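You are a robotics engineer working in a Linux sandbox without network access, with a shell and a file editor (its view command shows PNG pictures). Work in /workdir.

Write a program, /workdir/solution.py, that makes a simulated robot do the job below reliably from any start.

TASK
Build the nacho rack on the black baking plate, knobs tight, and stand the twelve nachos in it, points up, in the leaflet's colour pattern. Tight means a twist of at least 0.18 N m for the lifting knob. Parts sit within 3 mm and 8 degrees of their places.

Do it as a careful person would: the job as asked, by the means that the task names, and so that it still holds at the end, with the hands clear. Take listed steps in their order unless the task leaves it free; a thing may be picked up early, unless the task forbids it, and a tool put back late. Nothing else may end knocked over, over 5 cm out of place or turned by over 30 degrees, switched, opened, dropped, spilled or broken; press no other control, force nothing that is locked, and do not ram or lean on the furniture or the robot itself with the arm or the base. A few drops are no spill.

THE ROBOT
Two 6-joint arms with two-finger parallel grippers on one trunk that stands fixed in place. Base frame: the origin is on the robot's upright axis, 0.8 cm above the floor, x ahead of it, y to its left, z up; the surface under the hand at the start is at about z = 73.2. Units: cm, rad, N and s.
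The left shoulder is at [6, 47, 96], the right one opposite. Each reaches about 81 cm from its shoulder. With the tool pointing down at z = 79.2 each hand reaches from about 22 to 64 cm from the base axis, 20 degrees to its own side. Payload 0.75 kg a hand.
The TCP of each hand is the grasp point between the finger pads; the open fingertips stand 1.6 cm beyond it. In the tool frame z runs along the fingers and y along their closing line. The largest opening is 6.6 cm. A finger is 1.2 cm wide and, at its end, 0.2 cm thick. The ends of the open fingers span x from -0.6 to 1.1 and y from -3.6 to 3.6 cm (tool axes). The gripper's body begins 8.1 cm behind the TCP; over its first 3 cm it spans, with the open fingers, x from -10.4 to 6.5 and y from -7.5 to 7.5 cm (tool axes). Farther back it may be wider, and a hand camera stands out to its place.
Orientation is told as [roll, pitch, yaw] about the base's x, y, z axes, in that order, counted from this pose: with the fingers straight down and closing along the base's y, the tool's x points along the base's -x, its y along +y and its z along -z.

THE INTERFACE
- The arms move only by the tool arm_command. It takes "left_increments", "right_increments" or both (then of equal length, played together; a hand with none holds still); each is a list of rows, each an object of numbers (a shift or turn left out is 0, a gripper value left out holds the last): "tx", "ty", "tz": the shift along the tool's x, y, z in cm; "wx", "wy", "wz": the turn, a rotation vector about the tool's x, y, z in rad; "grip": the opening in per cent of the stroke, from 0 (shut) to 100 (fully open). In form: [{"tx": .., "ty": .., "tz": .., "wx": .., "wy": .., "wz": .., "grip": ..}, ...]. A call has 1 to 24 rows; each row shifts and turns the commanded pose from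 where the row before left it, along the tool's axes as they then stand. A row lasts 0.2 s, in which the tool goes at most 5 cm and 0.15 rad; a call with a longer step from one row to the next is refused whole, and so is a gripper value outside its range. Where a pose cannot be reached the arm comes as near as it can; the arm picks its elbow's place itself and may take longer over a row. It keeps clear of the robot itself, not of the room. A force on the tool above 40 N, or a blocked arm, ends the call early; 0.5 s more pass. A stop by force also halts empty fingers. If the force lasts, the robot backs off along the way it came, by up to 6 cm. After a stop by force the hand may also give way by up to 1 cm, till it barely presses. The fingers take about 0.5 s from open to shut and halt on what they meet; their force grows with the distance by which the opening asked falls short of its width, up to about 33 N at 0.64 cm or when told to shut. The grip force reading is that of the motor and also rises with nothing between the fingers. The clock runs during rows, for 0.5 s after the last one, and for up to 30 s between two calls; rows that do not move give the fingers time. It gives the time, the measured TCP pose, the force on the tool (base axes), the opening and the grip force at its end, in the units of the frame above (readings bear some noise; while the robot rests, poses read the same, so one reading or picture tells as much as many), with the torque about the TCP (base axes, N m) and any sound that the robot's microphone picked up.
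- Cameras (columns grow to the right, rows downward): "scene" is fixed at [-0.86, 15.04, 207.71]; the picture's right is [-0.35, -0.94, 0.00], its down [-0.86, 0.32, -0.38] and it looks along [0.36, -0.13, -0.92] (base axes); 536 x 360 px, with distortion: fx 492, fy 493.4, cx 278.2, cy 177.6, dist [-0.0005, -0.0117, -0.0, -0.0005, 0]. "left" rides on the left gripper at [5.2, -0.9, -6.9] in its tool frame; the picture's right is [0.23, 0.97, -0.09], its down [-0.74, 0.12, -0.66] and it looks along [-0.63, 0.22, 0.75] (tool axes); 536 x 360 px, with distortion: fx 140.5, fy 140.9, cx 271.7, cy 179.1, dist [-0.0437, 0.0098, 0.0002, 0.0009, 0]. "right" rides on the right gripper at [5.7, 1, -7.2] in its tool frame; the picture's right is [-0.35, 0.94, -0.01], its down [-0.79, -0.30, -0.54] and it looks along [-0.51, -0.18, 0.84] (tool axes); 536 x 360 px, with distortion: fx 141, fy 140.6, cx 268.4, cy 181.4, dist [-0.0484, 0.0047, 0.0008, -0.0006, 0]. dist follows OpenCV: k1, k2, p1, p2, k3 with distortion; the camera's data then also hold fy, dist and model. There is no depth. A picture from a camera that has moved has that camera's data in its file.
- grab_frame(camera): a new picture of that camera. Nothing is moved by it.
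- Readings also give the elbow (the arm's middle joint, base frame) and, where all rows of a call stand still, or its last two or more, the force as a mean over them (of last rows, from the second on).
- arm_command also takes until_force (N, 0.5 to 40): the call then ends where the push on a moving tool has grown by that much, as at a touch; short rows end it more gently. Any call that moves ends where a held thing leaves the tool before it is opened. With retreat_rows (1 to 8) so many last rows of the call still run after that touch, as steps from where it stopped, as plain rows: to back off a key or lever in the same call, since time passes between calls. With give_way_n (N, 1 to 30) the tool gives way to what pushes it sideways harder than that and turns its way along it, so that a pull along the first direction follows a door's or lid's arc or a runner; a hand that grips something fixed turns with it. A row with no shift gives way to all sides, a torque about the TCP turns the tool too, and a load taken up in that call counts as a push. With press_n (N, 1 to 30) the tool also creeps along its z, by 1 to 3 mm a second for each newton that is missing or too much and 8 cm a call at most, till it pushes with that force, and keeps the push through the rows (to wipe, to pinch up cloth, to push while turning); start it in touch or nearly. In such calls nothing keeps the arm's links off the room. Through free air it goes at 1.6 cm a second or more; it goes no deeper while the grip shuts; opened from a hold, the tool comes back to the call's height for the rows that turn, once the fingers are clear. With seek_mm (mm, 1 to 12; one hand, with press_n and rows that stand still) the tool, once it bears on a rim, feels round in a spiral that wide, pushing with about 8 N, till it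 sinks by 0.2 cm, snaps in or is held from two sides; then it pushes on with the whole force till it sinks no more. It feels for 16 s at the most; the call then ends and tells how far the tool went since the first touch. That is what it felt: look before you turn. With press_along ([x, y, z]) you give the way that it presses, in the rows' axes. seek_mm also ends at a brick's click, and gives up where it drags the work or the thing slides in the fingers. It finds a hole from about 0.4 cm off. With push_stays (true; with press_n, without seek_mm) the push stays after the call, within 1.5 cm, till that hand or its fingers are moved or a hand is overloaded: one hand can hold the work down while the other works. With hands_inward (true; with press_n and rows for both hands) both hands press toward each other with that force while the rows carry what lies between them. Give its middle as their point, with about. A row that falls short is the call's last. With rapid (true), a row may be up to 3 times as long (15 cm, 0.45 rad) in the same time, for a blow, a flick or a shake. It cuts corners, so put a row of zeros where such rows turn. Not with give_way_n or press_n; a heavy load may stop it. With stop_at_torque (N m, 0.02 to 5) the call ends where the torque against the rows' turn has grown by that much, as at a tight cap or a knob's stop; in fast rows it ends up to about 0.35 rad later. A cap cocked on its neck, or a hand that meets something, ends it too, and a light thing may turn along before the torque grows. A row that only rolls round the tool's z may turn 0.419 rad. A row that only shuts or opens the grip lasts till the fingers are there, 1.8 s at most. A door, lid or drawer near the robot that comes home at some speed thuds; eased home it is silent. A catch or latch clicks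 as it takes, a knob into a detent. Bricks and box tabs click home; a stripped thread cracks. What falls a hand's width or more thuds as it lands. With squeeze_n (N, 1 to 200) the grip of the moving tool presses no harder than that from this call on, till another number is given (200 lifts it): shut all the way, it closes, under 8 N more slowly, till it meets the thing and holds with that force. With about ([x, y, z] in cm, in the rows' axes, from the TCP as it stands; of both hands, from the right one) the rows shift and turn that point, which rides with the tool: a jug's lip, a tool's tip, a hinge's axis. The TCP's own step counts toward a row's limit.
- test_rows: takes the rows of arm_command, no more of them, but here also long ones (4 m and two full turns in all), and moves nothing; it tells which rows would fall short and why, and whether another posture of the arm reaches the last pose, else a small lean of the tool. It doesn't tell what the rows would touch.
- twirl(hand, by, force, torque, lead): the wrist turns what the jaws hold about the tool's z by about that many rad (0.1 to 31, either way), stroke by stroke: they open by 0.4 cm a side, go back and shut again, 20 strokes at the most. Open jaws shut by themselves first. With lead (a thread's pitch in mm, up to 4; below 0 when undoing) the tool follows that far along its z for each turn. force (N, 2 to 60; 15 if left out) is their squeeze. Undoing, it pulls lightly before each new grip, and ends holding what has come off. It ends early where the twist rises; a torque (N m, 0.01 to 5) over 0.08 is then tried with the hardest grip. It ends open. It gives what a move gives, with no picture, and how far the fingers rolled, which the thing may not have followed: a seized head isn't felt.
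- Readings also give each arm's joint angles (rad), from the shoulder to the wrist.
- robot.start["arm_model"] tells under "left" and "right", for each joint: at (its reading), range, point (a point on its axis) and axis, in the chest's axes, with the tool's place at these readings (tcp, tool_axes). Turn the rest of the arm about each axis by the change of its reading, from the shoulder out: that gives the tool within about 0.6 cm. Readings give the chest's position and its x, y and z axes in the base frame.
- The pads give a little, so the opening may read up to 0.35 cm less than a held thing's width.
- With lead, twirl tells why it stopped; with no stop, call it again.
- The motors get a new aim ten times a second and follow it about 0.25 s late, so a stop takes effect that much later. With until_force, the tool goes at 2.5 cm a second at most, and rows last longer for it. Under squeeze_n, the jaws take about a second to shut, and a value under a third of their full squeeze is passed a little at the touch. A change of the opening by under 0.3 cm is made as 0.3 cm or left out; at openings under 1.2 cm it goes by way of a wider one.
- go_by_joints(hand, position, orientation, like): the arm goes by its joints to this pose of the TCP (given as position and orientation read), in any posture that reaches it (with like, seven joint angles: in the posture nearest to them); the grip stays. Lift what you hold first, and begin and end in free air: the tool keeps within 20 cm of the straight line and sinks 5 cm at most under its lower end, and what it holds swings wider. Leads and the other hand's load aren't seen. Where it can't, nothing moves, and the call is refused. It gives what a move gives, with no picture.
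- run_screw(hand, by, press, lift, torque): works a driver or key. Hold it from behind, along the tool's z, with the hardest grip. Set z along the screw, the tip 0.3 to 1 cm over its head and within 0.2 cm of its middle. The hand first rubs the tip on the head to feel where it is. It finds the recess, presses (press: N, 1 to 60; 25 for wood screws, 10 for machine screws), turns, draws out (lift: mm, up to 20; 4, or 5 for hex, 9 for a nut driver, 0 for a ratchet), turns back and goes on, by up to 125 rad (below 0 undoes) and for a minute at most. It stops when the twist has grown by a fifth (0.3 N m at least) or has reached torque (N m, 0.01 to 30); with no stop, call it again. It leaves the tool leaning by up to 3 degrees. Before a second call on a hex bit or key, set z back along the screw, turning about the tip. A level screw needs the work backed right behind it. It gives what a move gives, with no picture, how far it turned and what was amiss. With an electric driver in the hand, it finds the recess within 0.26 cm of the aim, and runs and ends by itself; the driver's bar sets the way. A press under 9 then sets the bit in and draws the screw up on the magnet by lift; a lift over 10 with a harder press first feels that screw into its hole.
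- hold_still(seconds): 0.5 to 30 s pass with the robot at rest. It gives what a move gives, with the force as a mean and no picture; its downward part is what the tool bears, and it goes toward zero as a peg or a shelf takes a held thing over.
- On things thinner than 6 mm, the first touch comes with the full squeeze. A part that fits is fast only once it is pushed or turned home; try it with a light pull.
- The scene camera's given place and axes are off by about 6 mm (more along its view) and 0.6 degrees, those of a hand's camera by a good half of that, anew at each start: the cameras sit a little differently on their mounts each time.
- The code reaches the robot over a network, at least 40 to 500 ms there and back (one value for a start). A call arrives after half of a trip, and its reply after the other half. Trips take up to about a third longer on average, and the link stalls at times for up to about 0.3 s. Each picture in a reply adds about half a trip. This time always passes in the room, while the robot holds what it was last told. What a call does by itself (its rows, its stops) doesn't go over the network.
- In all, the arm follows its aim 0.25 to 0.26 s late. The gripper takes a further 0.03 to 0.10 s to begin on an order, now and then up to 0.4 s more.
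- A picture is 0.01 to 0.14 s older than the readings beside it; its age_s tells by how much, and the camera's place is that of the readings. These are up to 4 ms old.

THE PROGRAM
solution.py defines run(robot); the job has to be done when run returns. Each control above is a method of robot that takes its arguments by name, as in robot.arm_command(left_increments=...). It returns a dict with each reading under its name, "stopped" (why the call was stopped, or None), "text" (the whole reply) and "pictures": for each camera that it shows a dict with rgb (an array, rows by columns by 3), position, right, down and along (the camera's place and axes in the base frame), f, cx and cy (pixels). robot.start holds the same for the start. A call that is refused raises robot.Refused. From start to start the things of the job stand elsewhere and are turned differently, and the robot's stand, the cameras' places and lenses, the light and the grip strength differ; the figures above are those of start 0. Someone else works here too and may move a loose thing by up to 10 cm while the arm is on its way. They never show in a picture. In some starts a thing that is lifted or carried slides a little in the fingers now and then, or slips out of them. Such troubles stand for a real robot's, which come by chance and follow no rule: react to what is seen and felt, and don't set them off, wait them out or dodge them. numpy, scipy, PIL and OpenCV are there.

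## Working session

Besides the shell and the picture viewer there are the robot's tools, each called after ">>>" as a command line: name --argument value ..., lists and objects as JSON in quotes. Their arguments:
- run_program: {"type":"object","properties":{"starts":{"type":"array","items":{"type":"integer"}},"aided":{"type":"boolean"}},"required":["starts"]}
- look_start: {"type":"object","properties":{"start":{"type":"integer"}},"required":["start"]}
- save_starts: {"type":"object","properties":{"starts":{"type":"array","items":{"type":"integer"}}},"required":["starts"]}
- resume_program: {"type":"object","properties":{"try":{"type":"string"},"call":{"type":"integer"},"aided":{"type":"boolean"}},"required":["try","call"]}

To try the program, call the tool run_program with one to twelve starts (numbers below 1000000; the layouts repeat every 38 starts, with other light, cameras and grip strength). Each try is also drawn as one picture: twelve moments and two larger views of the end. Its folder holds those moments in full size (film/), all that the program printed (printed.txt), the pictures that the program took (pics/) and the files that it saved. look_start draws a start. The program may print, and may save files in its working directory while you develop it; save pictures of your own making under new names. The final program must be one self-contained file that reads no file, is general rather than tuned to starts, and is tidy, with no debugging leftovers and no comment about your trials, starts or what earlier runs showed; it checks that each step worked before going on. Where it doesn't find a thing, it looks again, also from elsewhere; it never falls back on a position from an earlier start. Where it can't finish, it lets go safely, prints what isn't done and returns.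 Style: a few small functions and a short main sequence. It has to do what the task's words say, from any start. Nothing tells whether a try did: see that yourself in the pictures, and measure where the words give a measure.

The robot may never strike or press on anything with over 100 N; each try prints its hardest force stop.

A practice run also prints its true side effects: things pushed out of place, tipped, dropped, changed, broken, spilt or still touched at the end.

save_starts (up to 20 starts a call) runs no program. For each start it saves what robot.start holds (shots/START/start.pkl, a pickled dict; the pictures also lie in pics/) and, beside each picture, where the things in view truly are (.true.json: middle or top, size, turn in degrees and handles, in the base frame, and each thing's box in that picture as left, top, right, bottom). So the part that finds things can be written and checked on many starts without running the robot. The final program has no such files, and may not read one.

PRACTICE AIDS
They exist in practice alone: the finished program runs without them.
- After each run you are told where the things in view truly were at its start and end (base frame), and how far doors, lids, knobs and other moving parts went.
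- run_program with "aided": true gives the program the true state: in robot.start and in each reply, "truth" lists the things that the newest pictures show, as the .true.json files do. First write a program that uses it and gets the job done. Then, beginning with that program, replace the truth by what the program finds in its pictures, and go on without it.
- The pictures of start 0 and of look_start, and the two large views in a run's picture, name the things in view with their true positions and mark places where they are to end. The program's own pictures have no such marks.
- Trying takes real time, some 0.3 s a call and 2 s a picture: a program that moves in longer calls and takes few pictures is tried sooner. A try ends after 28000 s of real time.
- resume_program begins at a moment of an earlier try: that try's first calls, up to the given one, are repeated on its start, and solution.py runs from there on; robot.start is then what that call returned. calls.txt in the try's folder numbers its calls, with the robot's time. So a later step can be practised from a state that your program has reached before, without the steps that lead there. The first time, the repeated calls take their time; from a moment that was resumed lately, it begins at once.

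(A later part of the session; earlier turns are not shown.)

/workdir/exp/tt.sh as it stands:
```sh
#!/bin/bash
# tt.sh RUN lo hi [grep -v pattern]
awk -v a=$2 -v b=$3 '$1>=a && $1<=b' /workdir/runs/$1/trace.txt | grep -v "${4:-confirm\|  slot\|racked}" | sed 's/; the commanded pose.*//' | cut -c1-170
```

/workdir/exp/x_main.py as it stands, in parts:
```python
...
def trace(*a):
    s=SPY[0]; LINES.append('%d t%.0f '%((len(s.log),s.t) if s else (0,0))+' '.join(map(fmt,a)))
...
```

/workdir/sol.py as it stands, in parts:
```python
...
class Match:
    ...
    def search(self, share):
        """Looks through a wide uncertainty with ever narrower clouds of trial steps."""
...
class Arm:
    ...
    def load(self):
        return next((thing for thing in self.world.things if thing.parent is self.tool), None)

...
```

```bash
cd /workdir && grep -n "CARRY knob" runs/024_start48/trace.txt | head -3; n=$(grep "CARRY knob" runs/024_start48/trace.txt | head -1 | cut -d' ' -f1); exp/tt.sh 024_start48 $n $((n+260)) "see\|close" | head -150
```

```text
348:394 t439 CARRY knob [34.63 40.78 74.61] to [40.50 9.43 77.48] left 0.15 [-0.00 -0.00 2.93] [0.00 0.00 -1.00]
627:747 t901 CARRY knob [41.18 10.09 77.50] to [41.19 10.05 77.49] left 0.19 [-0.00 -0.00 2.93] [0.00 0.00 -1.00]
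1033:1235 t1520 CARRY knob [41.31 10.98 77.52] to [41.36 10.94 77.51] left 0.15 [-0.00 -0.00 2.93] [0.00 0.00 -1.00]
394 t439 left 0.06 [0.03 -0.04 0.02 0.03 -0.03 -0.01]
394 t439 CARRY knob [34.63 40.78 74.61] to [40.50 9.43 77.48] left 0.15 [-0.00 -0.00 2.93] [0.00 0.00 -1.00]
404 t449 grip 2.28 [-0.03 -0.00 0.09 0.00 -1.49 0.00]
413 t458 lower 1.30 [-0.06 -0.03 -0.00 0.26 -0.45 0.42] [-1.50 2.60 0.80]
414 t459 lower 1.01 [0.04 0.02 0.00 0.51 -0.77 0.42] [-2.10 0.50 1.40]
415 t460 lower 0.64 [0.05 0.08 0.00 0.64 -0.89 0.30] [-0.90 2.20 2.20]
416 t461 lower 0.38 [0.03 0.02 0.00 0.64 -0.77 0.30] [-2.90 3.70 4.00]
417 t462 lower 0.37 [0.02 -0.00 0.00 0.56 -0.74 0.30] [-5.20 7.00 11.10]
419 t465 stroke False 2.59 [0.18 0.06 0.00] [-3.10 3.80 9.30] 2.28 [0.02 0.03 3.32]
423 t471 knob [0.01 -0.01 0.48 0.11 0.07 -0.00] [-0.08 -0.00 0.10]
425 t476 stroke False 2.59 [0.12 -0.02 0.01] [-2.90 4.00 0.20] 2.28 [0.00 0.08 3.38]
428 t481 knob [-0.00 -0.00 0.40 0.05 -0.00 0.00] [-0.09 0.15 0.07]
431 t486 stroke False 2.59 [-0.04 -0.11 0.05] [1.00 -0.10 0.60] 2.28 [-0.03 -0.06 3.16]
434 t491 knob [0.00 -0.01 0.33 0.07 0.09 0.00] [-0.03 0.05 0.23]
437 t497 stroke False 2.59 [-0.10 -0.13 0.02] [-0.50 0.50 -0.50] 2.32 [-0.07 -0.05 3.09]
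440 t501 knob [0.01 -0.01 0.26 0.13 0.04 0.00] [0.10 -0.10 0.30]
443 t507 stroke False 2.59 [-0.07 -0.08 0.03] [-2.70 5.30 0.40] 2.32 [-0.22 -0.01 3.10]
446 t511 knob [0.00 -0.01 0.18 0.10 -0.02 -0.00] [0.20 0.02 0.07]
449 t517 stroke False 2.59 [0.15 0.00 -0.01] [-1.80 0.80 0.70] 2.32 [-0.02 -0.00 3.26]
452 t521 knob [-0.00 -0.00 0.09 0.02 -0.01 0.00] [-0.03 0.04 -0.13]
454 t525 !! stopped in row 7 (left hand): the torque grew by the amount asked
454 t525 stroke True -0.69 [-0.01 0.15 -0.15] [2.40 -0.80 0.30] 2.32 [-0.01 0.10 3.25]
456 t528 twist -0.680 [-0.24 -0.16 0.15] [-1.10 0.50 -0.50] 2.28
457 t529 twist -0.635 [-0.30 -0.05 0.22] [-2.70 2.10 -1.10] 2.28
458 t530 twist -0.579 [0.15 0.07 0.19] [1.30 -2.00 0.80] 2.28
459 t532 twist -0.531 [-0.36 -0.01 0.13] [-2.20 2.50 0.60] 2.28
460 t533 twist -0.477 [0.17 0.14 0.10] [1.80 -2.50 2.40] 2.28
461 t534 twist -0.415 [0.01 -0.16 0.04] [-0.60 0.60 1.90] 2.28
462 t536 twist -0.389 [-0.29 0.00 0.26] [-3.80 2.00 0.70] 2.28
463 t537 twist -0.343 [-0.26 -0.05 0.29] [-2.10 2.50 -0.20] 2.28
464 t538 twist -0.276 [0.01 0.21 0.17] [0.70 -2.50 -0.30] 2.24
465 t540 twist -0.238 [-0.35 -0.01 0.18] [-2.70 2.20 0.70] 2.24
466 t541 twist -0.180 [0.01 0.16 0.19] [1.90 -3.10 1.60] 2.24
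467 t543 twist -0.130 [0.10 0.20 0.16] [2.20 -2.40 2.20] 2.28
468 t544 twist -0.088 [-0.24 -0.01 0.18] [-2.80 2.80 0.00] 2.28
469 t545 twist -0.037 [-0.24 -0.04 0.22] [-3.10 1.50 0.60] 2.28
470 t547 twist 0.020 [0.01 0.27 0.13] [2.10 -2.70 2.40] 2.28
471 t548 twist 0.068 [0.06 0.28 0.21] [0.50 -1.50 0.60] 2.28
472 t549 twist 0.124 [0.02 0.23 0.17] [2.00 -3.30 2.20] 2.28
473 t551 twist 0.173 [0.17 0.07 0.12] [1.70 -1.40 0.20] 2.28
474 t552 twist 0.211 [0.16 0.14 0.24] [2.30 -2.30 -0.40] 2.24
475 t554 twist 0.270 [0.20 -0.16 0.13] [2.60 -2.00 2.10] 2.24
476 t555 twist 0.310 [0.17 0.09 0.20] [2.10 -2.50 2.20] 2.24
477 t556 twist 0.368 [0.19 0.00 0.17] [1.80 -2.20 -0.10] 2.28
478 t558 twist 0.416 [-0.14 -0.08 0.18] [-2.20 2.40 -0.40] 2.28
479 t559 twist 0.465 [-0.17 -0.17 0.21] [-2.00 2.20 -1.20] 2.28
480 t560 twist 0.516 [0.09 0.17 0.23] [1.20 -2.60 1.10] 2.28
484 t565 knob [-0.02 0.01 0.06 0.04 0.09 0.00] [0.02 -0.04 -0.16]
487 t568 !! stopped in row 2 (left hand): the torque grew by the amount asked
487 t568 stroke True -2.72 [0.11 0.05 -0.21] [0.20 -0.40 -0.70] 2.32 [-0.06 0.02 3.23]
489 t570 twist -2.718 [-0.06 -0.25 0.14] [-1.10 2.90 -0.80] 2.28
490 t571 twist -2.672 [0.12 0.19 0.18] [1.70 -2.40 1.60] 2.28
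491 t573 twist -2.622 [0.20 0.16 0.21] [1.80 -1.60 2.20] 2.28
492 t574 twist -2.560 [0.18 0.02 0.08] [0.30 0.00 4.10] 2.28
493 t576 twist -2.525 [0.16 0.14 0.18] [2.90 -3.60 5.00] 2.28
494 t577 twist -2.480 [0.27 -0.04 0.23] [1.70 -1.50 0.10] 2.28
499 t582 knob [-0.01 0.00 0.06 0.03 -0.02 0.00] [-0.02 -0.12 -0.15]
502 t586 !! stopped in row 3 (left hand): the torque grew by the amount asked
502 t586 stroke True -2.08 [0.10 0.20 -0.09] [2.30 -2.00 -1.20] 2.32 [-0.13 0.02 3.25]
504 t588 twist -2.076 [-0.08 -0.25 0.22] [-1.50 0.50 0.70] 2.28
505 t589 twist -2.021 [-0.04 -0.16 0.19] [-1.20 1.20 0.00] 2.28
506 t590 twist -1.959 [0.14 -0.11 0.13] [0.90 -1.20 0.20] 2.28
507 t592 twist -1.922 [-0.14 -0.13 0.16] [-2.70 2.30 0.40] 2.28
508 t593 twist -1.870 [-0.07 -0.23 0.16] [-3.10 3.60 -0.20] 2.28
509 t594 twist -1.826 [-0.07 -0.26 0.23] [-2.60 2.80 0.20] 2.28
510 t596 twist -1.781 [-0.10 -0.30 0.20] [-3.00 2.10 -0.30] 2.28
511 t597 twist -1.725 [-0.07 -0.19 0.16] [-1.70 2.20 -1.10] 2.28
512 t598 twist -1.673 [-0.07 -0.21 0.16] [-1.60 2.90 0.50] 2.28
513 t600 twist -1.613 [-0.17 -0.26 0.12] [-4.50 3.50 0.00] 2.28
514 t601 twist -1.569 [-0.15 -0.30 0.19] [-0.70 2.40 0.20] 2.28
515 t603 twist -1.524 [-0.01 -0.17 0.22] [-0.60 1.50 0.00] 2.28
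516 t604 twist -1.481 [-0.02 -0.18 0.24] [-0.20 0.60 -0.20] 2.28
517 t605 twist -1.428 [0.09 -0.02 0.22] [3.50 -2.40 -0.20] 2.28
518 t607 twist -1.373 [-0.02 -0.08 0.21] [2.90 -1.50 -0.70] 2.28
519 t608 twist -1.323 [-0.02 -0.09 0.20] [2.40 -2.80 0.30] 2.28
520 t610 twist -1.266 [-0.06 -0.12 0.17] [0.20 -1.10 -0.40] 2.28
521 t611 twist -1.220 [-0.17 -0.26 0.23] [1.30 -0.30 1.20] 2.28
522 t612 twist -1.173 [0.00 -0.11 0.23] [0.10 -0.90 -0.10] 2.28
523 t614 twist -1.128 [-0.06 -0.06 0.25] [0.50 -0.70 -0.30] 2.28
524 t615 twist -1.065 [0.10 0.00 0.16] [3.90 -3.50 2.80] 2.28
525 t616 twist -1.024 [0.07 -0.02 0.13] [2.90 -1.90 2.30] 2.28
526 t618 twist -0.975 [-0.07 0.08 0.20] [1.00 -1.40 1.10] 2.28
527 t619 twist -0.921 [-0.21 -0.02 0.20] [1.20 -0.50 -0.20] 2.24
528 t620 twist -0.867 [0.02 0.14 0.16] [2.80 -3.50 0.40] 2.28
532 t624 knob [-0.00 0.00 0.07 0.03 0.05 -0.00] [-0.09 -0.05 -0.19]
535 t627 !! stopped in row 3 (left hand): the torque grew by the amount asked
535 t627 stroke True -2.61 [0.11 0.16 -0.08] [3.00 -2.20 0.50] 2.32 [0.08 0.05 3.24]
537 t630 twist -2.604 [-0.09 -0.18 0.22] [-2.50 1.50 0.00] 2.28
538 t631 twist -2.547 [-0.02 -0.32 0.18] [-2.00 0.80 -0.50] 2.24
539 t632 twist -2.495 [-0.16 -0.04 0.19] [-3.80 3.50 -0.10] 2.28
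540 t634 twist -2.454 [-0.16 -0.12 0.22] [-3.70 3.60 0.40] 2.24
541 t635 twist -2.399 [-0.20 -0.09 0.18] [-2.90 3.20 -0.40] 2.28
542 t636 twist -2.347 [0.22 0.03 0.21] [2.10 -1.80 -0.40] 2.28
543 t638 twist -2.304 [-0.10 -0.05 0.27] [-2.70 1.20 -1.80] 2.28
544 t639 twist -2.258 [0.07 -0.01 0.29] [-0.60 0.30 -0.10] 2.24
545 t640 twist -2.210 [-0.15 -0.10 0.24] [-2.30 1.80 0.40] 2.28
546 t642 twist -2.147 [0.16 -0.05 0.16] [1.80 -1.60 0.00] 2.28
547 t643 twist -2.091 [0.16 -0.11 0.17] [1.70 -1.30 -0.10] 2.28
548 t645 twist -2.058 [-0.19 -0.14 0.22] [-1.00 1.50 0.10] 2.28
549 t646 twist -2.000 [-0.14 -0.29 0.17] [-3.10 4.20 -0.20] 2.28
550 t647 twist -1.961 [-0.04 -0.07 0.27] [0.30 -1.80 0.30] 2.28
551 t649 twist -1.901 [0.19 -0.06 0.16] [1.80 -1.60 -0.20] 2.28
552 t650 twist -1.850 [-0.05 -0.19 0.17] [-1.90 3.10 -0.30] 2.28
553 t651 twist -1.801 [-0.11 -0.10 0.16] [0.50 -0.70 0.60] 2.24
554 t653 twist -1.744 [-0.08 -0.22 0.15] [-2.60 3.10 0.50] 2.28
555 t654 twist -1.707 [-0.14 -0.10 0.24] [-0.70 1.40 -1.00] 2.28
556 t656 twist -1.655 [0.10 -0.03 0.20] [3.10 -2.70 1.20] 2.28
557 t657 twist -1.604 [-0.13 -0.27 0.25] [-1.40 1.90 -0.50] 2.28
558 t658 twist -1.558 [-0.06 -0.14 0.21] [-0.60 0.90 -0.60] 2.28
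559 t660 twist -1.501 [0.03 -0.11 0.15] [-0.80 1.30 -0.10] 2.28
560 t661 twist -1.448 [-0.10 -0.16 0.16] [-1.50 1.80 -0.10] 2.28
561 t662 twist -1.398 [-0.16 -0.27 0.13] [-4.30 4.80 0.60] 2.28
565 t665 knob [-0.00 0.00 0.10 0.09 0.02 -0.00] [-0.12 -0.18 -0.16]
568 t669 !! stopped in row 3 (left hand): the torque grew by the amount asked
568 t669 stroke True -2.57 [0.10 0.06 -0.10] [2.50 -0.90 -0.10] 2.36 [0.01 0.01 3.28]
570 t671 twist -2.569 [-0.06 -0.30 0.21] [-2.30 1.10 0.60] 2.28
571 t673 twist -2.520 [0.10 0.02 0.22] [1.40 -2.00 1.20] 2.24
572 t674 twist -2.465 [-0.07 -0.20 0.21] [-3.50 4.00 -0.80] 2.28
573 t676 twist -2.421 [0.12 0.02 0.20] [-0.30 0.10 0.60] 2.24
574 t677 twist -2.366 [0.11 0.13 0.19] [-0.50 -0.40 0.00] 2.28
575 t678 twist -2.316 [-0.16 -0.17 0.22] [-3.70 3.40 0.30] 2.28
576 t680 twist -2.276 [-0.17 -0.15 0.27] [-1.60 1.60 -0.50] 2.28
577 t681 twist -2.218 [0.25 0.01 0.27] [0.30 -1.00 0.60] 2.24
578 t682 twist -2.164 [0.17 -0.04 0.22] [1.10 -1.90 0.50] 2.28
579 t684 twist -2.119 [0.08 0.17 0.20] [2.80 -2.30 2.90] 2.28
580 t685 twist -2.064 [-0.09 -0.15 0.16] [-2.90 2.90 0.60] 2.28
581 t686 twist -2.020 [-0.07 -0.13 0.17] [0.70 -1.10 0.70] 2.28
582 t688 twist -1.974 [-0.01 -0.21 0.20] [-0.10 0.50 0.50] 2.28
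583 t689 twist -1.928 [-0.08 -0.27 0.20] [-3.40 3.00 0.00] 2.28
584 t690 twist -1.874 [-0.17 -0.28 0.18] [-2.90 2.90 0.00] 2.28
585 t692 twist -1.815 [-0.10 -0.19 0.24] [-2.60 2.60 1.20] 2.28
586 t693 twist -1.768 [-0.12 -0.30 0.20] [-2.20 3.30 -0.70] 2.28
587 t695 twist -1.719 [-0.06 -0.08 0.16] [-1.30 1.30 -0.20] 2.28
588 t696 twist -1.665 [-0.08 -0.26 0.16] [-1.40 2.80 0.10] 2.28
589 t697 twist -1.618 [-0.07 -0.19 0.25] [-0.90 0.80 0.90] 2.28
590 t699 twist -1.570 [-0.07 -0.23 0.24] [-4.40 5.40 -0.10] 2.28
591 t700 twist -1.519 [-0.22 -0.25 0.18] [-3.00 5.50 -0.40] 2.28
592 t702 twist -1.464 [-0.07 -0.20 0.14] [-3.30 4.50 -0.50] 2.28
593 t703 twist -1.406 [-0.07 -0.19 0.13] [-0.80 0.90 -0.50] 2.28
594 t704 twist -1.365 [-0.05 -0.12 0.18] [1.50 1.10 -0.40] 2.28
598 t708 knob [-0.00 -0.00 0.07 0.04 -0.02 -0.00] [-0.29 -0.25 -0.24]
601 t711 !! stopped in row 2 (left hand): the torque grew by the amount asked
601 t711 stroke True -2.75 [0.10 0.12 -0.09] [2.10 -2.00 0.00] 2.32 [0.03 0.07 3.24]
603 t713 twist -2.737 [-0.03 -0.25 0.23] [-1.90 0.50 0.70] 2.24
604 t714 twist -2.684 [-0.03 -0.29 0.14] [-3.20 2.70 0.30] 2.24
605 t716 twist -2.636 [-0.13 0.02 0.21] [0.40 -0.70 -0.80] 2.28
606 t717 twist -2.583 [0.10 0.17 0.21] [2.70 -3.60 2.90] 2.28
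607 t718 twist -2.541 [-0.17 -0.09 0.22] [-1.80 2.60 0.70] 2.28
608 t720 twist -2.499 [-0.13 -0.06 0.27] [-1.80 1.70 -1.20] 2.28
609 t721 twist -2.441 [-0.07 -0.33 0.24] [-2.70 2.40 -1.10] 2.24
```

```bash
cd /workdir && cat > /tmp/k.py <<'E'
import pickle,glob,re,sys,numpy as np
for d in sorted(glob.glob('runs/019_*')+glob.glob('runs/024_*')):
    L=pickle.load(open(d+'/log.pkl','rb'))['log']; out=[]; kn=0
    for l in open(d+'/trace.txt'):
        if 'CARRY knob' in l: out.append('|'+re.search(r'left|right',l)[0][0]); h=re.search(r'left|right',l)[0]; first=1
        if ' twist ' in l:
            i=int(l.split()[0]); r=L[i-1][2]
            if first: out.append('F%.0f w%.2f:'%(r[h+'_gripper_force'],r[h+'_width'])); first=0
            out.append('%d'%round(100*r[h+'_moment'][2]))
        if ' stroke True' in l: out.append('/')
    names={t['name'] for n,k,r in L for t in r.get('truth',[]) if isinstance(t,dict)}
    print(d[5:],' '.join(out)[:330],[n for n in names if 'knob' in n])
E
python /tmp/k.py
```

```text
019_start0 |l / F32 w2.29: 13 13 19 16 18 16 15 / 15 5 0 0 4 -2 / 19 29 21 18 35 8 13 / 10 10 18 35 40 |r / F31 w2.29: 9 13 14 19 23 22 27 25 25 / 13 25 31 30 30 17 25 31 36 []
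019_start10 |l / F31 w2.26: 9 9 4 13 9 17 17 21 23 28 14 21 26 33 21 17 12 14 26 21 25 15 20 22 25 / 18 20 21 28 34 32 25 28 18 24 19 29 27 30 27 18 24 26 31 31 29 23 24 23 29 / 25 27 16 20 17 30 24 31 29 29 25 22 26 26 29 23 30 17 28 26 34 34 29 24 25 / 24 28 23 26 24 23 22 30 27 28 32 26 16 21 29 30 31 26 27 24 28 33 40 |r / F30 w2.26: 2  []
019_start14  []
019_start2 |r / F32 w2.63: 17 22 7 8 5 6 12 10 / 20 36 |l / F31 w2.63: 19 19 20 25 26 29 31 34 38 []
019_start3 |r / F31 w2.59: 5 8 14 16 15 36 |l / F32 w2.59: 17 24 26 30 31 34 36 []
019_start5 |l / F31 w2.29: 22 22 21 26 29 26 31 28 32 33 38 |r / F31 w2.29: 16 29 18 17 21 41 []
019_start6 |r / F31 w2.38: 15 22 23 4 17 5 29 18 11 12 15 14 27 41 |l / F31 w2.39: 10 15 19 14 18 20 29 25 31 26 31 33 32 34 33 31 30 23 29 30 38 []
019_start8 |l / F31 w2.45: -2 10 9 24 21 26 27 29 31 42 |r / F32 w2.41: 28 33 28 31 35 41 []
024_start0 |l / F31 w2.29: 10 5 3 1 4 2 / 19 24 8 9 12 25 / 12 14 32 10 32 25 30 30 31 12 25 25 / 26 37 |r |r / F32 w2.29: 2 10 10 13 14 18 27 36 []
024_start11 |l / F32 w2.50: 26 45 |r / F31 w2.50: 5 7 8 14 12 18 14 / 19 3 21 25 34 41 []
024_start21 |r / F22 w2.42: 9 5 8 9 8 18 17 21 28 24 24 22 15 15 16 19 23 31 32 33 25 29 / 18 23 22 29 33 36 |l / / F22 w2.42: 10 12 16 13 24 22 / 12 23 26 24 32 11 25 26 / 28 29 30 26 8 11 / 19 20 25 27 31 33 26 / 12 24 22 19 5 7 26 35 17 28 26 25 25 31 33 14 32 33 26 23 26 32 28 37 []
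024_start32  []
024_start48 |l / F24 w2.28: 15 22 19 13 10 4 26 29 17 18 19 16 18 22 13 21 17 12 24 13 20 17 18 21 23 / 14 18 21 8 18 23 / 22 19 13 16 16 23 20 16 16 12 19 22 24 22 21 20 17 23 23 25 16 13 20 20 16 / 22 18 19 22 18 21 27 29 24 16 17 22 17 27 16 17 16 15 24 20 25 21 15 16 13 / 21 22 21 20 19 22 27 27 22 20 16 17 20 20 18 24 20 16 16 25 24 18 []
024_start5 |r / F32 w2.29: 6 16 19 4 5 5 / 22 19 27 25 28 29 37 |l / F32 w2.29: 11 13 24 18 21 27 35 34 30 41 []
024_start52 |l / F32 w2.65: 20 26 28 26 34 9 35 / 29 40 |r / F31 w2.65: 19 28 7 7 6 26 30 44 []
024_start7 |l / F32 w2.30: 9 18 22 24 25 23 29 29 32 34 37 |r / F31 w2.29: 10 15 23 22 18 24 25 35 34 37 ['lifting knob']
```

```bash
cd /workdir && cat exp/x_state.py exp/x_res.py exp/mkstate.py; python - <<'E'
import pickle
L=pickle.load(open('runs/024_start48/log.pkl','rb'))['log']
print(L[455][2]['text']); print(L[453][2]['text'][:300]); print(L[451][2].keys()); print(str(L[451][2]['truth'])[:1500])
E
```

```text
def export(W):
    N=W.nodes
    return dict(scale=W.scale,cov=W.covariance,maps=(getattr(W,'surface',None),W.hills),arms=[{k:getattr(a,k) for k in('mount','gain','command','reading','width')} for a in W.arms],homes={N.index(b):h for b,h in getattr(W,'homes',{}).items()},
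      nodes=[(n.shape and n.shape.name,N.index(n.parent) if n.parent else None,n.local,n.span,n.fitted) for n in N])
def restore(W,st):
    left=list(W.nodes); M=[]
    for name,*_ in st['nodes']: M.append(next(n for n in left if (n.shape and n.shape.name)==name)); left.remove(M[-1])
    for a,d in zip(W.arms,st['arms']): a.mount,a.gain,a.command=d['mount'],d['gain'],d['command']; a.stand(d['reading'],d['width'])
    for n,(name,par,local,span,fit) in zip(M,st['nodes']): n.local,n.parent,n.fitted=local,None if par is None else M[par],fit
    i=np.r_[tuple(n.span for n in M)+(-1,)]; j=np.r_[tuple(n[3] for n in st['nodes'])+(-1,)]
    W.covariance[:]=0; W.covariance[np.ix_(i,i)]=st['cov'][np.ix_(j,j)]
    W.scale=st['scale']; W.surface,W.hills=[m if m is None or m.shape==CELLS.shape[:2] else np.pad(m,((0,0),(7,CELLS.shape[1]-7-m.shape[1])),'edge') for m in st['maps']]; W.open=W.surface; W.homes={M[k]:h for k,h in st['homes'].items()}; return W
def imported(robot,st):
    robot.start=dict(robot.start,pictures={c:robot.grab_frame(camera=c)['pictures'][c] for c in('left','right')}); return restore(World(robot),st)
def job(robot):
    global twist
    W=imported(robot,STATE); N=[0]
    def tw(arm):
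        N[0]+=1
        arm.ease(); arm.grip(3.8); arm.roll(-2-arm.rolled,.41)
        if N[0]==2:
            for tq in (0.25,0.25):
                r=W.call(robot.twirl,hand=arm.name,by=3,torque=tq,lead=1); arm.command=arm.reading
                trace('TWIRL',[l for l in r['text'].split('\n') if not l.startswith(('left_','right_','chest'))],arm.rolled)
        arm.grip(0,squeeze_n=200)
        for k in range(50 if N[0]==1 else 10):
            r=arm.send([{'wz':.03}]*(2 if k<25 else 4)+[{}]*2)
            trace("twist", "%.3f" % arm.rolled, arm.moment, arm.force, arm.width)
            if k%2==0: W.shoot(arm)
            if arm.rolled>2.9: break
        arm.command=arm.reading
        return True
    twist=tw
    for step in list(steps(W))[2:3]: fill(W,step)
# mkstate.py RUN CALL -> /tmp/state.py (embedded world state for resume_program)
import sys,zlib,base64,pickle,sv
open('/tmp/state.py','w').write('import zlib,base64\nSTATE=pickle.loads(zlib.decompress(base64.b64decode(%r)))\n'%base64.b64encode(zlib.compress(pickle.dumps(sv.state(sys.argv[1],int(sys.argv[2]))))))
time_s: 527.6
left_position: [40.58, 9.79, 80.76]
left_orientation: [0.03, 0.019, -0.152]
left_ft_force: [-1.1, 0.5, -0.5]
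left_mean force: [-1.1, 1.3, -0.17]
left_moment: [-0.24, -0.16, 0.15]
left_width: 2.28
left_gripper_force: 23.6
left_joint angles: [0.826, 0.74, 0.0, 1.293, -0.01, 1.143, 0.677]
left_elbow: [22.7, 28.89, 114.11]
right_position: [33.72, -36.03, 96.81]
right_orientation: [0.018, 0.007, 1.021]
right_ft_force: [1.2, -0.1, 0.5]
right_mean force: [1.27, 0.85, 1.08]
right_moment: [-0.12, 0.1, 0.04]
right_width: 3.27
right_gripper_force: 0.1
right_joint angles: [0.37, -0.138, 0.0, 2.04, 0.009, 1.255, -0.654]
right_elbow: [7.59, -46.4, 126.5]
left joints allow a turn about the tool's z of: [3.665, -2.269]
chest position: [0.02, 0.01, 96.0]
chest axes: [[1.0, 0.0, 0.0], [0.0, 1.0, 0.0], [0.0, 0.0, 1.0]]
time_s: 525.0
left_position: [40.6, 9.79, 80.76]
left_orientation: [0.03, 0.019, -0.14]
left_ft_force: [2.4, -0.8, 0.3]
left_moment: [-0.01, 0.15, -0.15]
left_width: 2.32
left_gripper_force: 13.5
left_joint angles: [0.826, 0.74, 0.0, 1.293, -0.012, 1.141, 0.689]
left_elbow: [22.7, 28.89, 114.11]
rig
dict_keys(['stopped', 'text', 'taken', 'truth', 'pictures'])
[{'name': 'baking plate', 'centre': [40.7, 0.8, 76.7], 'size': [21.2, 14.4, 4.0], 'yaw': -89.0, 'tilt': 0, 'foot_top_z': [74.7, 78.6]}, {'name': 'slotted rail', 'centre': [42.5, 0.7, 76.1], 'size': [19.9, 1.7, 1.5], 'yaw': -89.0, 'tilt': 0, 'foot_top_z': [75.3, 76.8]}, {'name': 'slotted rail', 'centre': [35.5, 0.7, 76.1], 'size': [19.9, 1.7, 1.5], 'yaw': -89.0, 'tilt': 0, 'foot_top_z': [75.3, 76.8]}, {'name': 'slotted rail', 'centre': [46.0, 0.8, 76.1], 'size': [19.9, 1.7, 1.5], 'yaw': -89.0, 'tilt': 0, 'foot_top_z': [75.3, 76.8]}, {'name': 'slotted rail', 'centre': [39.0, 0.8, 76.1], 'size': [19.9, 1.7, 1.5], 'yaw': -89.0, 'tilt': 0, 'foot_top_z': [75.3, 76.8]}, {'name': 'clamp bar', 'centre': [40.5, 9.8, 77.2], 'size': [1.7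, 12.6, 0.7], 'yaw': 91.0, 'tilt': 0, 'foot_top_z': [76.8, 77.5]}, {'name': 'clamp bar', 'centre': [40.9, -8.4, 77.2], 'size': [1.7, 12.6, 0.7], 'yaw': -89.0, 'tilt': 0, 'foot_top_z': [76.8, 77.5]}, {'name': 'spinach nacho', 'centre': [60.3, 26.0, 77.2], 'size': [4.7, 4.1, 0.2], 'yaw': 94.0, 'tilt': 90, 'foot_top_z': [75.1, 79.2]}, {'name': 'spinach nacho', 'centre': [56.6, 25.7, 77.2], 'size': [4.7, 4.1, 0.2], 'yaw': 94.0, 'tilt': 90, 'foot_top_z': [75.1, 79.2]}, {'name': 'spinach nacho', 'centre': [59.1, -26.6, 77.2], 'size': [4.7, 4.1, 0.2], 'yaw': -105.0, 'tilt': 90, 'foot_top_z': [75.1, 79.2]}, {'name': 'spinach nacho', 'centre': [62.6, -27.6, 77.2], 'size': [4.7, 4.1, 0.2], 'yaw': -105.0, 'tilt': 90, 'foot_top_z': [75.1, 79.2]}, {'name': 'beetroot n
```

```bash
cd /workdir && python - <<'E'
import pickle,collections
L=pickle.load(open('runs/024_start7/log.pkl','rb'))['log']
for i,(n,k,r) in enumerate(L):
    T=r.get('truth',[])
    if any('knob' in t['name'] for t in T): print(i+1,n,k if n=='grab_frame' else '',len(T),collections.Counter(t['name'] for t in T),[t for t in T if 'knob' in t['name']], r.get('pictures') and [p['position'] for p in r['pictures'].values()])
print(collections.Counter(len(r.get('truth',[])) for n,k,r in L))
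E
cat exp/sv.py; RAW=1 CROP=1 F=2.2 C=2 python exp/rp.py 024_start48 452 484
```

```text
47 grab_frame {'camera': 'right'} 16 Counter({'slotted rail': 4, 'spinach nacho': 3, 'clamp bar': 2, 'beetroot nacho': 2, 'corn nacho': 2, 'lifting knob': 2, 'baking plate': 1}) [{'name': 'lifting knob', 'centre': [34.1, 46.1, 76.1], 'size': [2.4, 2.4, 2.6], 'yaw': 173.0, 'tilt': 0, 'foot_top_z': [74.8, 77.4]}, {'name': 'lifting knob', 'centre': [54.0, -31.4, 76.1], 'size': [2.4, 2.4, 2.6], 'yaw': -109.0, 'tilt': 0, 'foot_top_z': [74.8, 77.4]}] [array([ 26.2 , -35.58, 101.09])]
48 arm_command  16 Counter({'slotted rail': 4, 'spinach nacho': 3, 'clamp bar': 2, 'beetroot nacho': 2, 'corn nacho': 2, 'lifting knob': 2, 'baking plate': 1}) [{'name': 'lifting knob', 'centre': [34.1, 46.1, 76.1], 'size': [2.4, 2.4, 2.6], 'yaw': 173.0, 'tilt': 0, 'foot_top_z': [74.8, 77.4]}, {'name': 'lifting knob', 'centre': [54.0, -31.4, 76.1], 'size': [2.4, 2.4, 2.6], 'yaw': -109.0, 'tilt': 0, 'foot_top_z': [74.8, 77.4]}] {}
49 arm_command  16 Counter({'slotted rail': 4, 'spinach nacho': 3, 'clamp bar': 2, 'beetroot nacho': 2, 'corn nacho': 2, 'lifting knob': 2, 'baking plate': 1}) [{'name': 'lifting knob', 'centre': [34.1, 46.1, 76.1], 'size': [2.4, 2.4, 2.6], 'yaw': 173.0, 'tilt': 0, 'foot_top_z': [74.8, 77.4]}, {'name': 'lifting knob', 'centre': [54.0, -31.4, 76.1], 'size': [2.4, 2.4, 2.6], 'yaw': -109.0, 'tilt': 0, 'foot_top_z': [74.8, 77.4]}] {}
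199 grab_frame {'camera': 'left'} 16 Counter({'slotted rail': 4, 'spinach nacho': 4, 'corn nacho': 3, 'clamp bar': 2, 'baking plate': 1, 'beetroot nacho': 1, 'lifting knob': 1}) [{'name': 'lifting knob', 'centre': [34.1, 46.1, 76.1], 'size': [2.4, 2.4, 2.6], 'yaw': 173.0, 'tilt': 0, 'foot_top_z': [74.8, 77.4]}] [array([30.68, 34.58, 85.48])]
200 arm_command  16 Counter({'slotted rail': 4, 'spinach nacho': 4, 'corn nacho': 3, 'clamp bar': 2, 'baking plate': 1, 'beetroot nacho': 1, 'lifting knob': 1}) [{'name': 'lifting knob', 'centre': [34.1, 46.1, 76.1], 'size': [2.4, 2.4, 2.6], 'yaw': 173.0, 'tilt': 0, 'foot_top_z': [74.8, 77.4]}] {}
201 arm_command  16 Counter({'slotted rail': 4, 'spinach nacho': 4, 'corn nacho': 3, 'clamp bar': 2, 'baking plate': 1, 'beetroot nacho': 1, 'lifting knob': 1}) [{'name': 'lifting knob', 'centre': [34.1, 46.1, 76.1], 'size': [2.4, 2.4, 2.6], 'yaw': 173.0, 'tilt': 0, 'foot_top_z': [74.8, 77.4]}] {}
202 arm_command  16 Counter({'slotted rail': 4, 'spinach nacho': 4, 'corn nacho': 3, 'clamp bar': 2, 'baking plate': 1, 'beetroot nacho': 1, 'lifting knob': 1}) [{'name': 'lifting knob', 'centre': [34.1, 46.1, 76.1], 'size': [2.4, 2.4, 2.6], 'yaw': 173.0, 'tilt': 0, 'foot_top_z': [74.8, 77.4]}] {}
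203 arm_command  16 Counter({'slotted rail': 4, 'spinach nacho': 4, 'corn nacho': 3, 'clamp bar': 2, 'baking plate': 1, 'beetroot nacho': 1, 'lifting knob': 1}) [{'name': 'lifting knob', 'centre': [34.1, 46.1, 76.1], 'size': [2.4, 2.4, 2.6], 'yaw': 173.0, 'tilt': 0, 'foot_top_z': [74.8, 77.4]}] {}
204 arm_command  16 Counter({'slotted rail': 4, 'spinach nacho': 4, 'corn nacho': 3, 'clamp bar': 2, 'baking plate': 1, 'beetroot nacho': 1, 'lifting knob': 1}) [{'name': 'lifting knob', 'centre': [34.1, 46.1, 76.1], 'size': [2.4, 2.4, 2.6], 'yaw': 173.0, 'tilt': 0, 'foot_top_z': [74.8, 77.4]}] {}
205 arm_command  16 Counter({'slotted rail': 4, 'spinach nacho': 4, 'corn nacho': 3, 'clamp bar': 2, 'baking plate': 1, 'beetroot nacho': 1, 'lifting knob': 1}) [{'name': 'lifting knob', 'centre': [34.1, 46.1, 76.1], 'size': [2.4, 2.4, 2.6], 'yaw': 173.0, 'tilt': 0, 'foot_top_z': [74.8, 77.4]}] {}
206 arm_command  16 Counter({'slotted rail': 4, 'spinach nacho': 4, 'corn nacho': 3, 'clamp bar': 2, 'baking plate': 1, 'beetroot nacho': 1, 'lifting knob': 1}) [{'name': 'lifting knob', 'centre': [34.1, 46.1, 76.1], 'size': [2.4, 2.4, 2.6], 'yaw': 173.0, 'tilt': 0, 'foot_top_z': [74.8, 77.4]}] {}
573 grab_frame {'camera': 'left'} 16 Counter({'slotted rail': 4, 'spinach nacho': 3, 'corn nacho': 3, 'clamp bar': 2, 'beetroot nacho': 2, 'baking plate': 1, 'lifting knob': 1}) [{'name': 'lifting knob', 'centre': [40.2, 8.6, 79.0], 'size': [2.4, 2.4, 2.6], 'yaw': 25.0, 'tilt': 0, 'foot_top_z': [77.7, 80.3]}] [array([47.38, 34.23, 87.87])]
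574 arm_command  16 Counter({'slotted rail': 4, 'spinach nacho': 3, 'corn nacho': 3, 'clamp bar': 2, 'beetroot nacho': 2, 'baking plate': 1, 'lifting knob': 1}) [{'name': 'lifting knob', 'centre': [40.2, 8.6, 79.0], 'size': [2.4, 2.4, 2.6], 'yaw': 25.0, 'tilt': 0, 'foot_top_z': [77.7, 80.3]}] {}
575 arm_command  16 Counter({'slotted rail': 4, 'spinach nacho': 3, 'corn nacho': 3, 'clamp bar': 2, 'beetroot nacho': 2, 'baking plate': 1, 'lifting knob': 1}) [{'name': 'lifting knob', 'centre': [40.2, 8.6, 79.0], 'size': [2.4, 2.4, 2.6], 'yaw': 25.0, 'tilt': 0, 'foot_top_z': [77.7, 80.3]}] {}
576 grab_frame {'camera': 'left'} 16 Counter({'slotted rail': 4, 'spinach nacho': 3, 'corn nacho': 3, 'clamp bar': 2, 'beetroot nacho': 2, 'baking plate': 1, 'lifting knob': 1}) [{'name': 'lifting knob', 'centre': [40.2, 8.6, 79.0], 'size': [2.4, 2.4, 2.6], 'yaw': 25.0, 'tilt': 0, 'foot_top_z': [77.7, 80.3]}] [array([47.21, 34.43, 85.06])]
577 arm_command  16 Counter({'slotted rail': 4, 'spinach nacho': 3, 'corn nacho': 3, 'clamp bar': 2, 'beetroot nacho': 2, 'baking plate': 1, 'lifting knob': 1}) [{'name': 'lifting knob', 'centre': [40.2, 8.6, 79.0], 'size': [2.4, 2.4, 2.6], 'yaw': 25.0, 'tilt': 0, 'foot_top_z': [77.7, 80.3]}] {}
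578 arm_command  16 Counter({'slotted rail': 4, 'spinach nacho': 3, 'corn nacho': 3, 'clamp bar': 2, 'beetroot nacho': 2, 'baking plate': 1, 'lifting knob': 1}) [{'name': 'lifting knob', 'centre': [40.2, 8.6, 79.0], 'size': [2.4, 2.4, 2.6], 'yaw': 25.0, 'tilt': 0, 'foot_top_z': [77.7, 80.3]}] {}
579 arm_command  16 Counter({'slotted rail': 4, 'spinach nacho': 3, 'corn nacho': 3, 'clamp bar': 2, 'beetroot nacho': 2, 'baking plate': 1, 'lifting knob': 1}) [{'name': 'lifting knob', 'centre': [40.2, 8.6, 79.0], 'size': [2.4, 2.4, 2.6], 'yaw': 25.0, 'tilt': 0, 'foot_top_z': [77.7, 80.3]}] {}
580 arm_command  16 Counter({'slotted rail': 4, 'spinach nacho': 3, 'corn nacho': 3, 'clamp bar': 2, 'beetroot nacho': 2, 'baking plate': 1, 'lifting knob': 1}) [{'name': 'lifting knob', 'centre': [40.2, 8.6, 79.0], 'size': [2.4, 2.4, 2.6], 'yaw': 25.0, 'tilt': 0, 'foot_top_z': [77.7, 80.3]}] {}
581 arm_command  16 Counter({'slotted rail': 4, 'spinach nacho': 3, 'corn nacho': 3, 'clamp bar': 2, 'beetroot nacho': 2, 'baking plate': 1, 'lifting knob': 1}) [{'name': 'lifting knob', 'centre': [40.2, 8.6, 79.0], 'size': [2.4, 2.4, 2.6], 'yaw': 25.0, 'tilt': 0, 'foot_top_z': [77.7, 80.3]}] {}
582 arm_command  16 Counter({'slotted rail': 4, 'spinach nacho': 3, 'corn nacho': 3, 'clamp bar': 2, 'beetroot nacho': 2, 'baking plate': 1, 'lifting knob': 1}) [{'name': 'lifting knob', 'centre': [40.2, 8.6, 79.0], 'size': [2.4, 2.4, 2.6], 'yaw': 25.0, 'tilt': 0, 'foot_top_z': [77.7, 80.3]}] {}
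583 grab_frame {'camera': 'left'} 16 Counter({'slotted rail': 4, 'spinach nacho': 3, 'corn nacho': 3, 'clamp bar': 2, 'beetroot nacho': 2, 'baking plate': 1, 'lifting knob': 1}) [{'name': 'lifting knob', 'centre': [40.2, 8.6, 79.0], 'size': [2.4, 2.4, 2.6], 'yaw': 25.0, 'tilt': 0, 'foot_top_z': [77.7, 80.3]}] [array([44.1 ,  7.19, 87.73])]
584 arm_command  16 Counter({'slotted rail': 4, 'spinach nacho': 3, 'corn nacho': 3, 'clamp bar': 2, 'beetroot nacho': 2, 'baking plate': 1, 'lifting knob': 1}) [{'name': 'lifting knob', 'centre': [40.2, 8.6, 79.0], 'size': [2.4, 2.4, 2.6], 'yaw': 25.0, 'tilt': 0, 'foot_top_z': [77.7, 80.3]}] {}
585 arm_command  16 Counter({'slotted rail': 4, 'spinach nacho': 3, 'corn nacho': 3, 'clamp bar': 2, 'beetroot nacho': 2, 'baking plate': 1, 'lifting knob': 1}) [{'name': 'lifting knob', 'centre': [40.2, 8.6, 79.0], 'size': [2.4, 2.4, 2.6], 'yaw': 25.0, 'tilt': 0, 'foot_top_z': [77.7, 80.3]}] {}
586 grab_frame {'camera': 'left'} 16 Counter({'slotted rail': 4, 'spinach nacho': 3, 'corn nacho': 3, 'clamp bar': 2, 'beetroot nacho': 2, 'baking plate': 1, 'lifting knob': 1}) [{'name': 'lifting knob', 'centre': [40.2, 8.6, 79.0], 'size': [2.4, 2.4, 2.6], 'yaw': 25.0, 'tilt': 0, 'foot_top_z': [77.7, 80.3]}] [array([44.37,  7.61, 86.15])]
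587 arm_command  16 Counter({'slotted rail': 4, 'spinach nacho': 3, 'corn nacho': 3, 'clamp bar': 2, 'beetroot nacho': 2, 'baking plate': 1, 'lifting knob': 1}) [{'name': 'lifting knob', 'centre': [40.2, 8.6, 79.0], 'size': [2.4, 2.4, 2.6], 'yaw': 25.0, 'tilt': 0, 'foot_top_z': [77.7, 80.3]}] {}
588 arm_command  16 Counter({'slotted rail': 4, 'spinach nacho': 3, 'corn nacho': 3, 'clamp bar': 2, 'beetroot nacho': 2, 'baking plate': 1, 'lifting knob': 1}) [{'name': 'lifting knob', 'centre': [40.2, 8.6, 79.0], 'size': [2.4, 2.4, 2.6], 'yaw': 25.0, 'tilt': 0, 'foot_top_z': [77.7, 80.3]}] {}
589 arm_command  16 Counter({'slotted rail': 4, 'spinach nacho': 3, 'corn nacho': 3, 'clamp bar': 2, 'beetroot nacho': 2, 'baking plate': 1, 'lifting knob': 1}) [{'name': 'lifting knob', 'centre': [40.2, 8.6, 79.0], 'size': [2.4, 2.4, 2.6], 'yaw': 25.0, 'tilt': 0, 'foot_top_z': [77.7, 80.3]}] {}
590 arm_command  16 Counter({'slotted rail': 4, 'spinach nacho': 3, 'corn nacho': 3, 'clamp bar': 2, 'beetroot nacho': 2, 'baking plate': 1, 'lifting knob': 1}) [{'name': 'lifting knob', 'centre': [40.2, 8.6, 79.0], 'size': [2.4, 2.4, 2.6], 'yaw': 25.0, 'tilt': 0, 'foot_top_z': [77.7, 80.3]}] {}
591 arm_command  16 Counter({'slotted rail': 4, 'spinach nacho': 3, 'corn nacho': 3, 'clamp bar': 2, 'beetroot nacho': 2, 'baking plate': 1, 'lifting knob': 1}) [{'name': 'lifting knob', 'centre': [40.2, 8.6, 79.0], 'size': [2.4, 2.4, 2.6], 'yaw': 25.0, 'tilt': 0, 'foot_top_z': [77.7, 80.3]}] {}
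592 arm_command  16 Counter({'slotted rail': 4, 'spinach nacho': 3, 'corn nacho': 3, 'clamp bar': 2, 'beetroot nacho': 2, 'baking plate': 1, 'lifting knob': 1}) [{'name': 'lifting knob', 'centre': [40.2, 8.6, 79.0], 'size': [2.4, 2.4, 2.6], 'yaw': 25.0, 'tilt': 0, 'foot_top_z': [77.7, 80.3]}] {}
593 arm_command  16 Counter({'slotted rail': 4, 'spinach nacho': 3, 'corn nacho': 3, 'clamp bar': 2, 'beetroot nacho': 2, 'baking plate': 1, 'lifting knob': 1}) [{'name': 'lifting knob', 'centre': [40.2, 8.6, 79.0], 'size': [2.4, 2.4, 2.6], 'yaw': 25.0, 'tilt': 0, 'foot_top_z': [77.7, 80.3]}] {}
594 arm_command  16 Counter({'slotted rail': 4, 'spinach nacho': 3, 'corn nacho': 3, 'clamp bar': 2, 'beetroot nacho': 2, 'baking plate': 1, 'lifting knob': 1}) [{'name': 'lifting knob', 'centre': [40.2, 8.6, 79.0], 'size': [2.4, 2.4, 2.6], 'yaw': 25.0, 'tilt': 0, 'foot_top_z': [77.7, 80.3]}] {}
595 arm_command  16 Counter({'slotted rail': 4, 'spinach nacho': 3, 'corn nacho': 3, 'clamp bar': 2, 'beetroot nacho': 2, 'baking plate': 1, 'lifting knob': 1}) [{'name': 'lifting knob', 'centre': [40.2, 8.6, 79.0], 'size': [2.4, 2.4, 2.6], 'yaw': 25.0, 'tilt': 0, 'foot_top_z': [77.7, 80.3]}] {}
596 arm_command  16 Counter({'slotted rail': 4, 'spinach nacho': 3, 'corn nacho': 3, 'clamp bar': 2, 'beetroot nacho': 2, 'baking plate': 1, 'lifting knob': 1}) [{'name': 'lifting knob', 'centre': [40.2, 8.6, 79.0], 'size': [2.4, 2.4, 2.6], 'yaw': 25.0, 'tilt': 0, 'foot_top_z': [77.7, 80.3]}] {}
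597 arm_command  16 Counter({'slotted rail': 4, 'spinach nacho': 3, 'corn nacho': 3, 'clamp bar': 2, 'beetroot nacho': 2, 'baking plate': 1, 'lifting knob': 1}) [{'name': 'lifting knob', 'centre': [40.2, 8.6, 79.0], 'size': [2.4, 2.4, 2.6], 'yaw': 25.0, 'tilt': 0, 'foot_top_z': [77.7, 80.3]}] {}
601 grab_frame {'camera': 'left'} 16 Counter({'slotted rail': 4, 'spinach nacho': 3, 'corn nacho': 3, 'clamp bar': 2, 'beetroot nacho': 2, 'baking plate': 1, 'lifting knob': 1}) [{'name': 'lifting knob', 'centre': [40.2, 8.6, 79.0], 'size': [2.4, 2.4, 2.6], 'yaw': 25.0, 'tilt': 0, 'foot_top_z': [77.7, 80.3]}] [array([41.61, 29.07, 90.22])]
602 arm_command  16 Counter({'slotted rail': 4, 'spinach nacho': 3, 'corn nacho': 3, 'clamp bar': 2, 'beetroot nacho': 2, 'baking plate': 1, 'lifting knob': 1}) [{'name': 'lifting knob', 'centre': [40.2, 8.6, 79.0], 'size': [2.4, 2.4, 2.6], 'yaw': 25.0, 'tilt': 0, 'foot_top_z': [77.7, 80.3]}] {}
603 arm_command  16 Counter({'slotted rail': 4, 'spinach nacho': 3, 'corn nacho': 3, 'clamp bar': 2, 'beetroot nacho': 2, 'baking plate': 1, 'lifting knob': 1}) [{'name': 'lifting knob', 'centre': [40.2, 8.6, 79.0], 'size': [2.4, 2.4, 2.6], 'yaw': 25.0, 'tilt': 0, 'foot_top_z': [77.7, 80.3]}] {}
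604 grab_frame {'camera': 'left'} 16 Counter({'slotted rail': 4, 'spinach nacho': 3, 'corn nacho': 3, 'clamp bar': 2, 'beetroot nacho': 2, 'baking plate': 1, 'lifting knob': 1}) [{'name': 'lifting knob', 'centre': [40.2, 8.6, 79.0], 'size': [2.4, 2.4, 2.6], 'yaw': 25.0, 'tilt': 0, 'foot_top_z': [77.7, 80.3]}] [array([41.53, 28.94, 87.06])]
605 arm_command  16 Counter({'slotted rail': 4, 'spinach nacho': 3, 'corn nacho': 3, 'clamp bar': 2, 'beetroot nacho': 2, 'baking plate': 1, 'lifting knob': 1}) [{'name': 'lifting knob', 'centre': [40.2, 8.6, 79.0], 'size': [2.4, 2.4, 2.6], 'yaw': 25.0, 'tilt': 0, 'foot_top_z': [77.7, 80.3]}] {}
606 arm_command  16 Counter({'slotted rail': 4, 'spinach nacho': 3, 'corn nacho': 3, 'clamp bar': 2, 'beetroot nacho': 2, 'baking plate': 1, 'lifting knob': 1}) [{'name': 'lifting knob', 'centre': [40.2, 8.6, 79.0], 'size': [2.4, 2.4, 2.6], 'yaw': 25.0, 'tilt': 0, 'foot_top_z': [77.7, 80.3]}] {}
607 arm_command  16 Counter({'slotted rail': 4, 'spinach nacho': 3, 'corn nacho': 3, 'clamp bar': 2, 'beetroot nacho': 2, 'baking plate': 1, 'lifting knob': 1}) [{'name': 'lifting knob', 'centre': [40.2, 8.6, 79.0], 'size': [2.4, 2.4, 2.6], 'yaw': 25.0, 'tilt': 0, 'foot_top_z': [77.7, 80.3]}] {}
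608 arm_command  16 Counter({'slotted rail': 4, 'spinach nacho': 3, 'corn nacho': 3, 'clamp bar': 2, 'beetroot nacho': 2, 'baking plate': 1, 'lifting knob': 1}) [{'name': 'lifting knob', 'centre': [40.2, 8.6, 79.0], 'size': [2.4, 2.4, 2.6], 'yaw': 25.0, 'tilt': 0, 'foot_top_z': [77.7, 80.3]}] {}
609 arm_command  16 Counter({'slotted rail': 4, 'spinach nacho': 3, 'corn nacho': 3, 'clamp bar': 2, 'beetroot nacho': 2, 'baking plate': 1, 'lifting knob': 1}) [{'name': 'lifting knob', 'centre': [40.2, 8.6, 79.0], 'size': [2.4, 2.4, 2.6], 'yaw': 25.0, 'tilt': 0, 'foot_top_z': [77.7, 80.3]}] {}
610 arm_command  16 Counter({'slotted rail': 4, 'spinach nacho': 3, 'corn nacho': 3, 'clamp bar': 2, 'beetroot nacho': 2, 'baking plate': 1, 'lifting knob': 1}) [{'name': 'lifting knob', 'centre': [40.2, 8.6, 79.0], 'size': [2.4, 2.4, 2.6], 'yaw': 25.0, 'tilt': 0, 'foot_top_z': [77.7, 80.3]}] {}
611 arm_command  16 Counter({'slotted rail': 4, 'spinach nacho': 3, 'corn nacho': 3, 'clamp bar': 2, 'beetroot nacho': 2, 'baking plate': 1, 'lifting knob': 1}) [{'name': 'lifting knob', 'centre': [40.2, 8.6, 79.0], 'size': [2.4, 2.4, 2.6], 'yaw': 25.0, 'tilt': 0, 'foot_top_z': [77.7, 80.3]}] {}
Counter({16: 1573})
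# sv.py RUN CALL [NVIEWS]: state of RUN at CALL -> current sol.py, then find_all on the next views
import sys; sys.path[:0]=['/workdir/exp']
import rp, replay as R, pickle
def state(run,call):
    O,D=rp.load(run); box=[]; exec(open('/workdir/exp/x_state.py').read().split('def restore')[0],O.__dict__); c=O.World.call
    def call_(W,*a,**k): box[:]=[W]; return c(W,*a,**k)
    O.World.call=call_; rp.replay(O,D,call,lambda *a:None); return O.export(box[-1])
def world(run,call):
    exec(open('/workdir/exp/x_state.py').read(),R.S.__dict__)
    return R.S.restore(R.S.World(R.R0(pickle.load(open('/workdir/shots/0/start.pkl','rb')))),state(run,call))
if __name__=='__main__':
    run,call=sys.argv[1],int(sys.argv[2]); W=world(run,call); R.S.trace=R.show
    W,V=R.views(f'runs/{run}/log.pkl',W,call,int((sys.argv+[16])[3]))
    if rp.os.environ.get('MOVE'): W.plate.local=R.S.shift(6,5)@W.plate.local
    R.S.find_all(W,V); R.mont([R.drawm(R.S,v,1) for v in V],'v/a.png',4)
```

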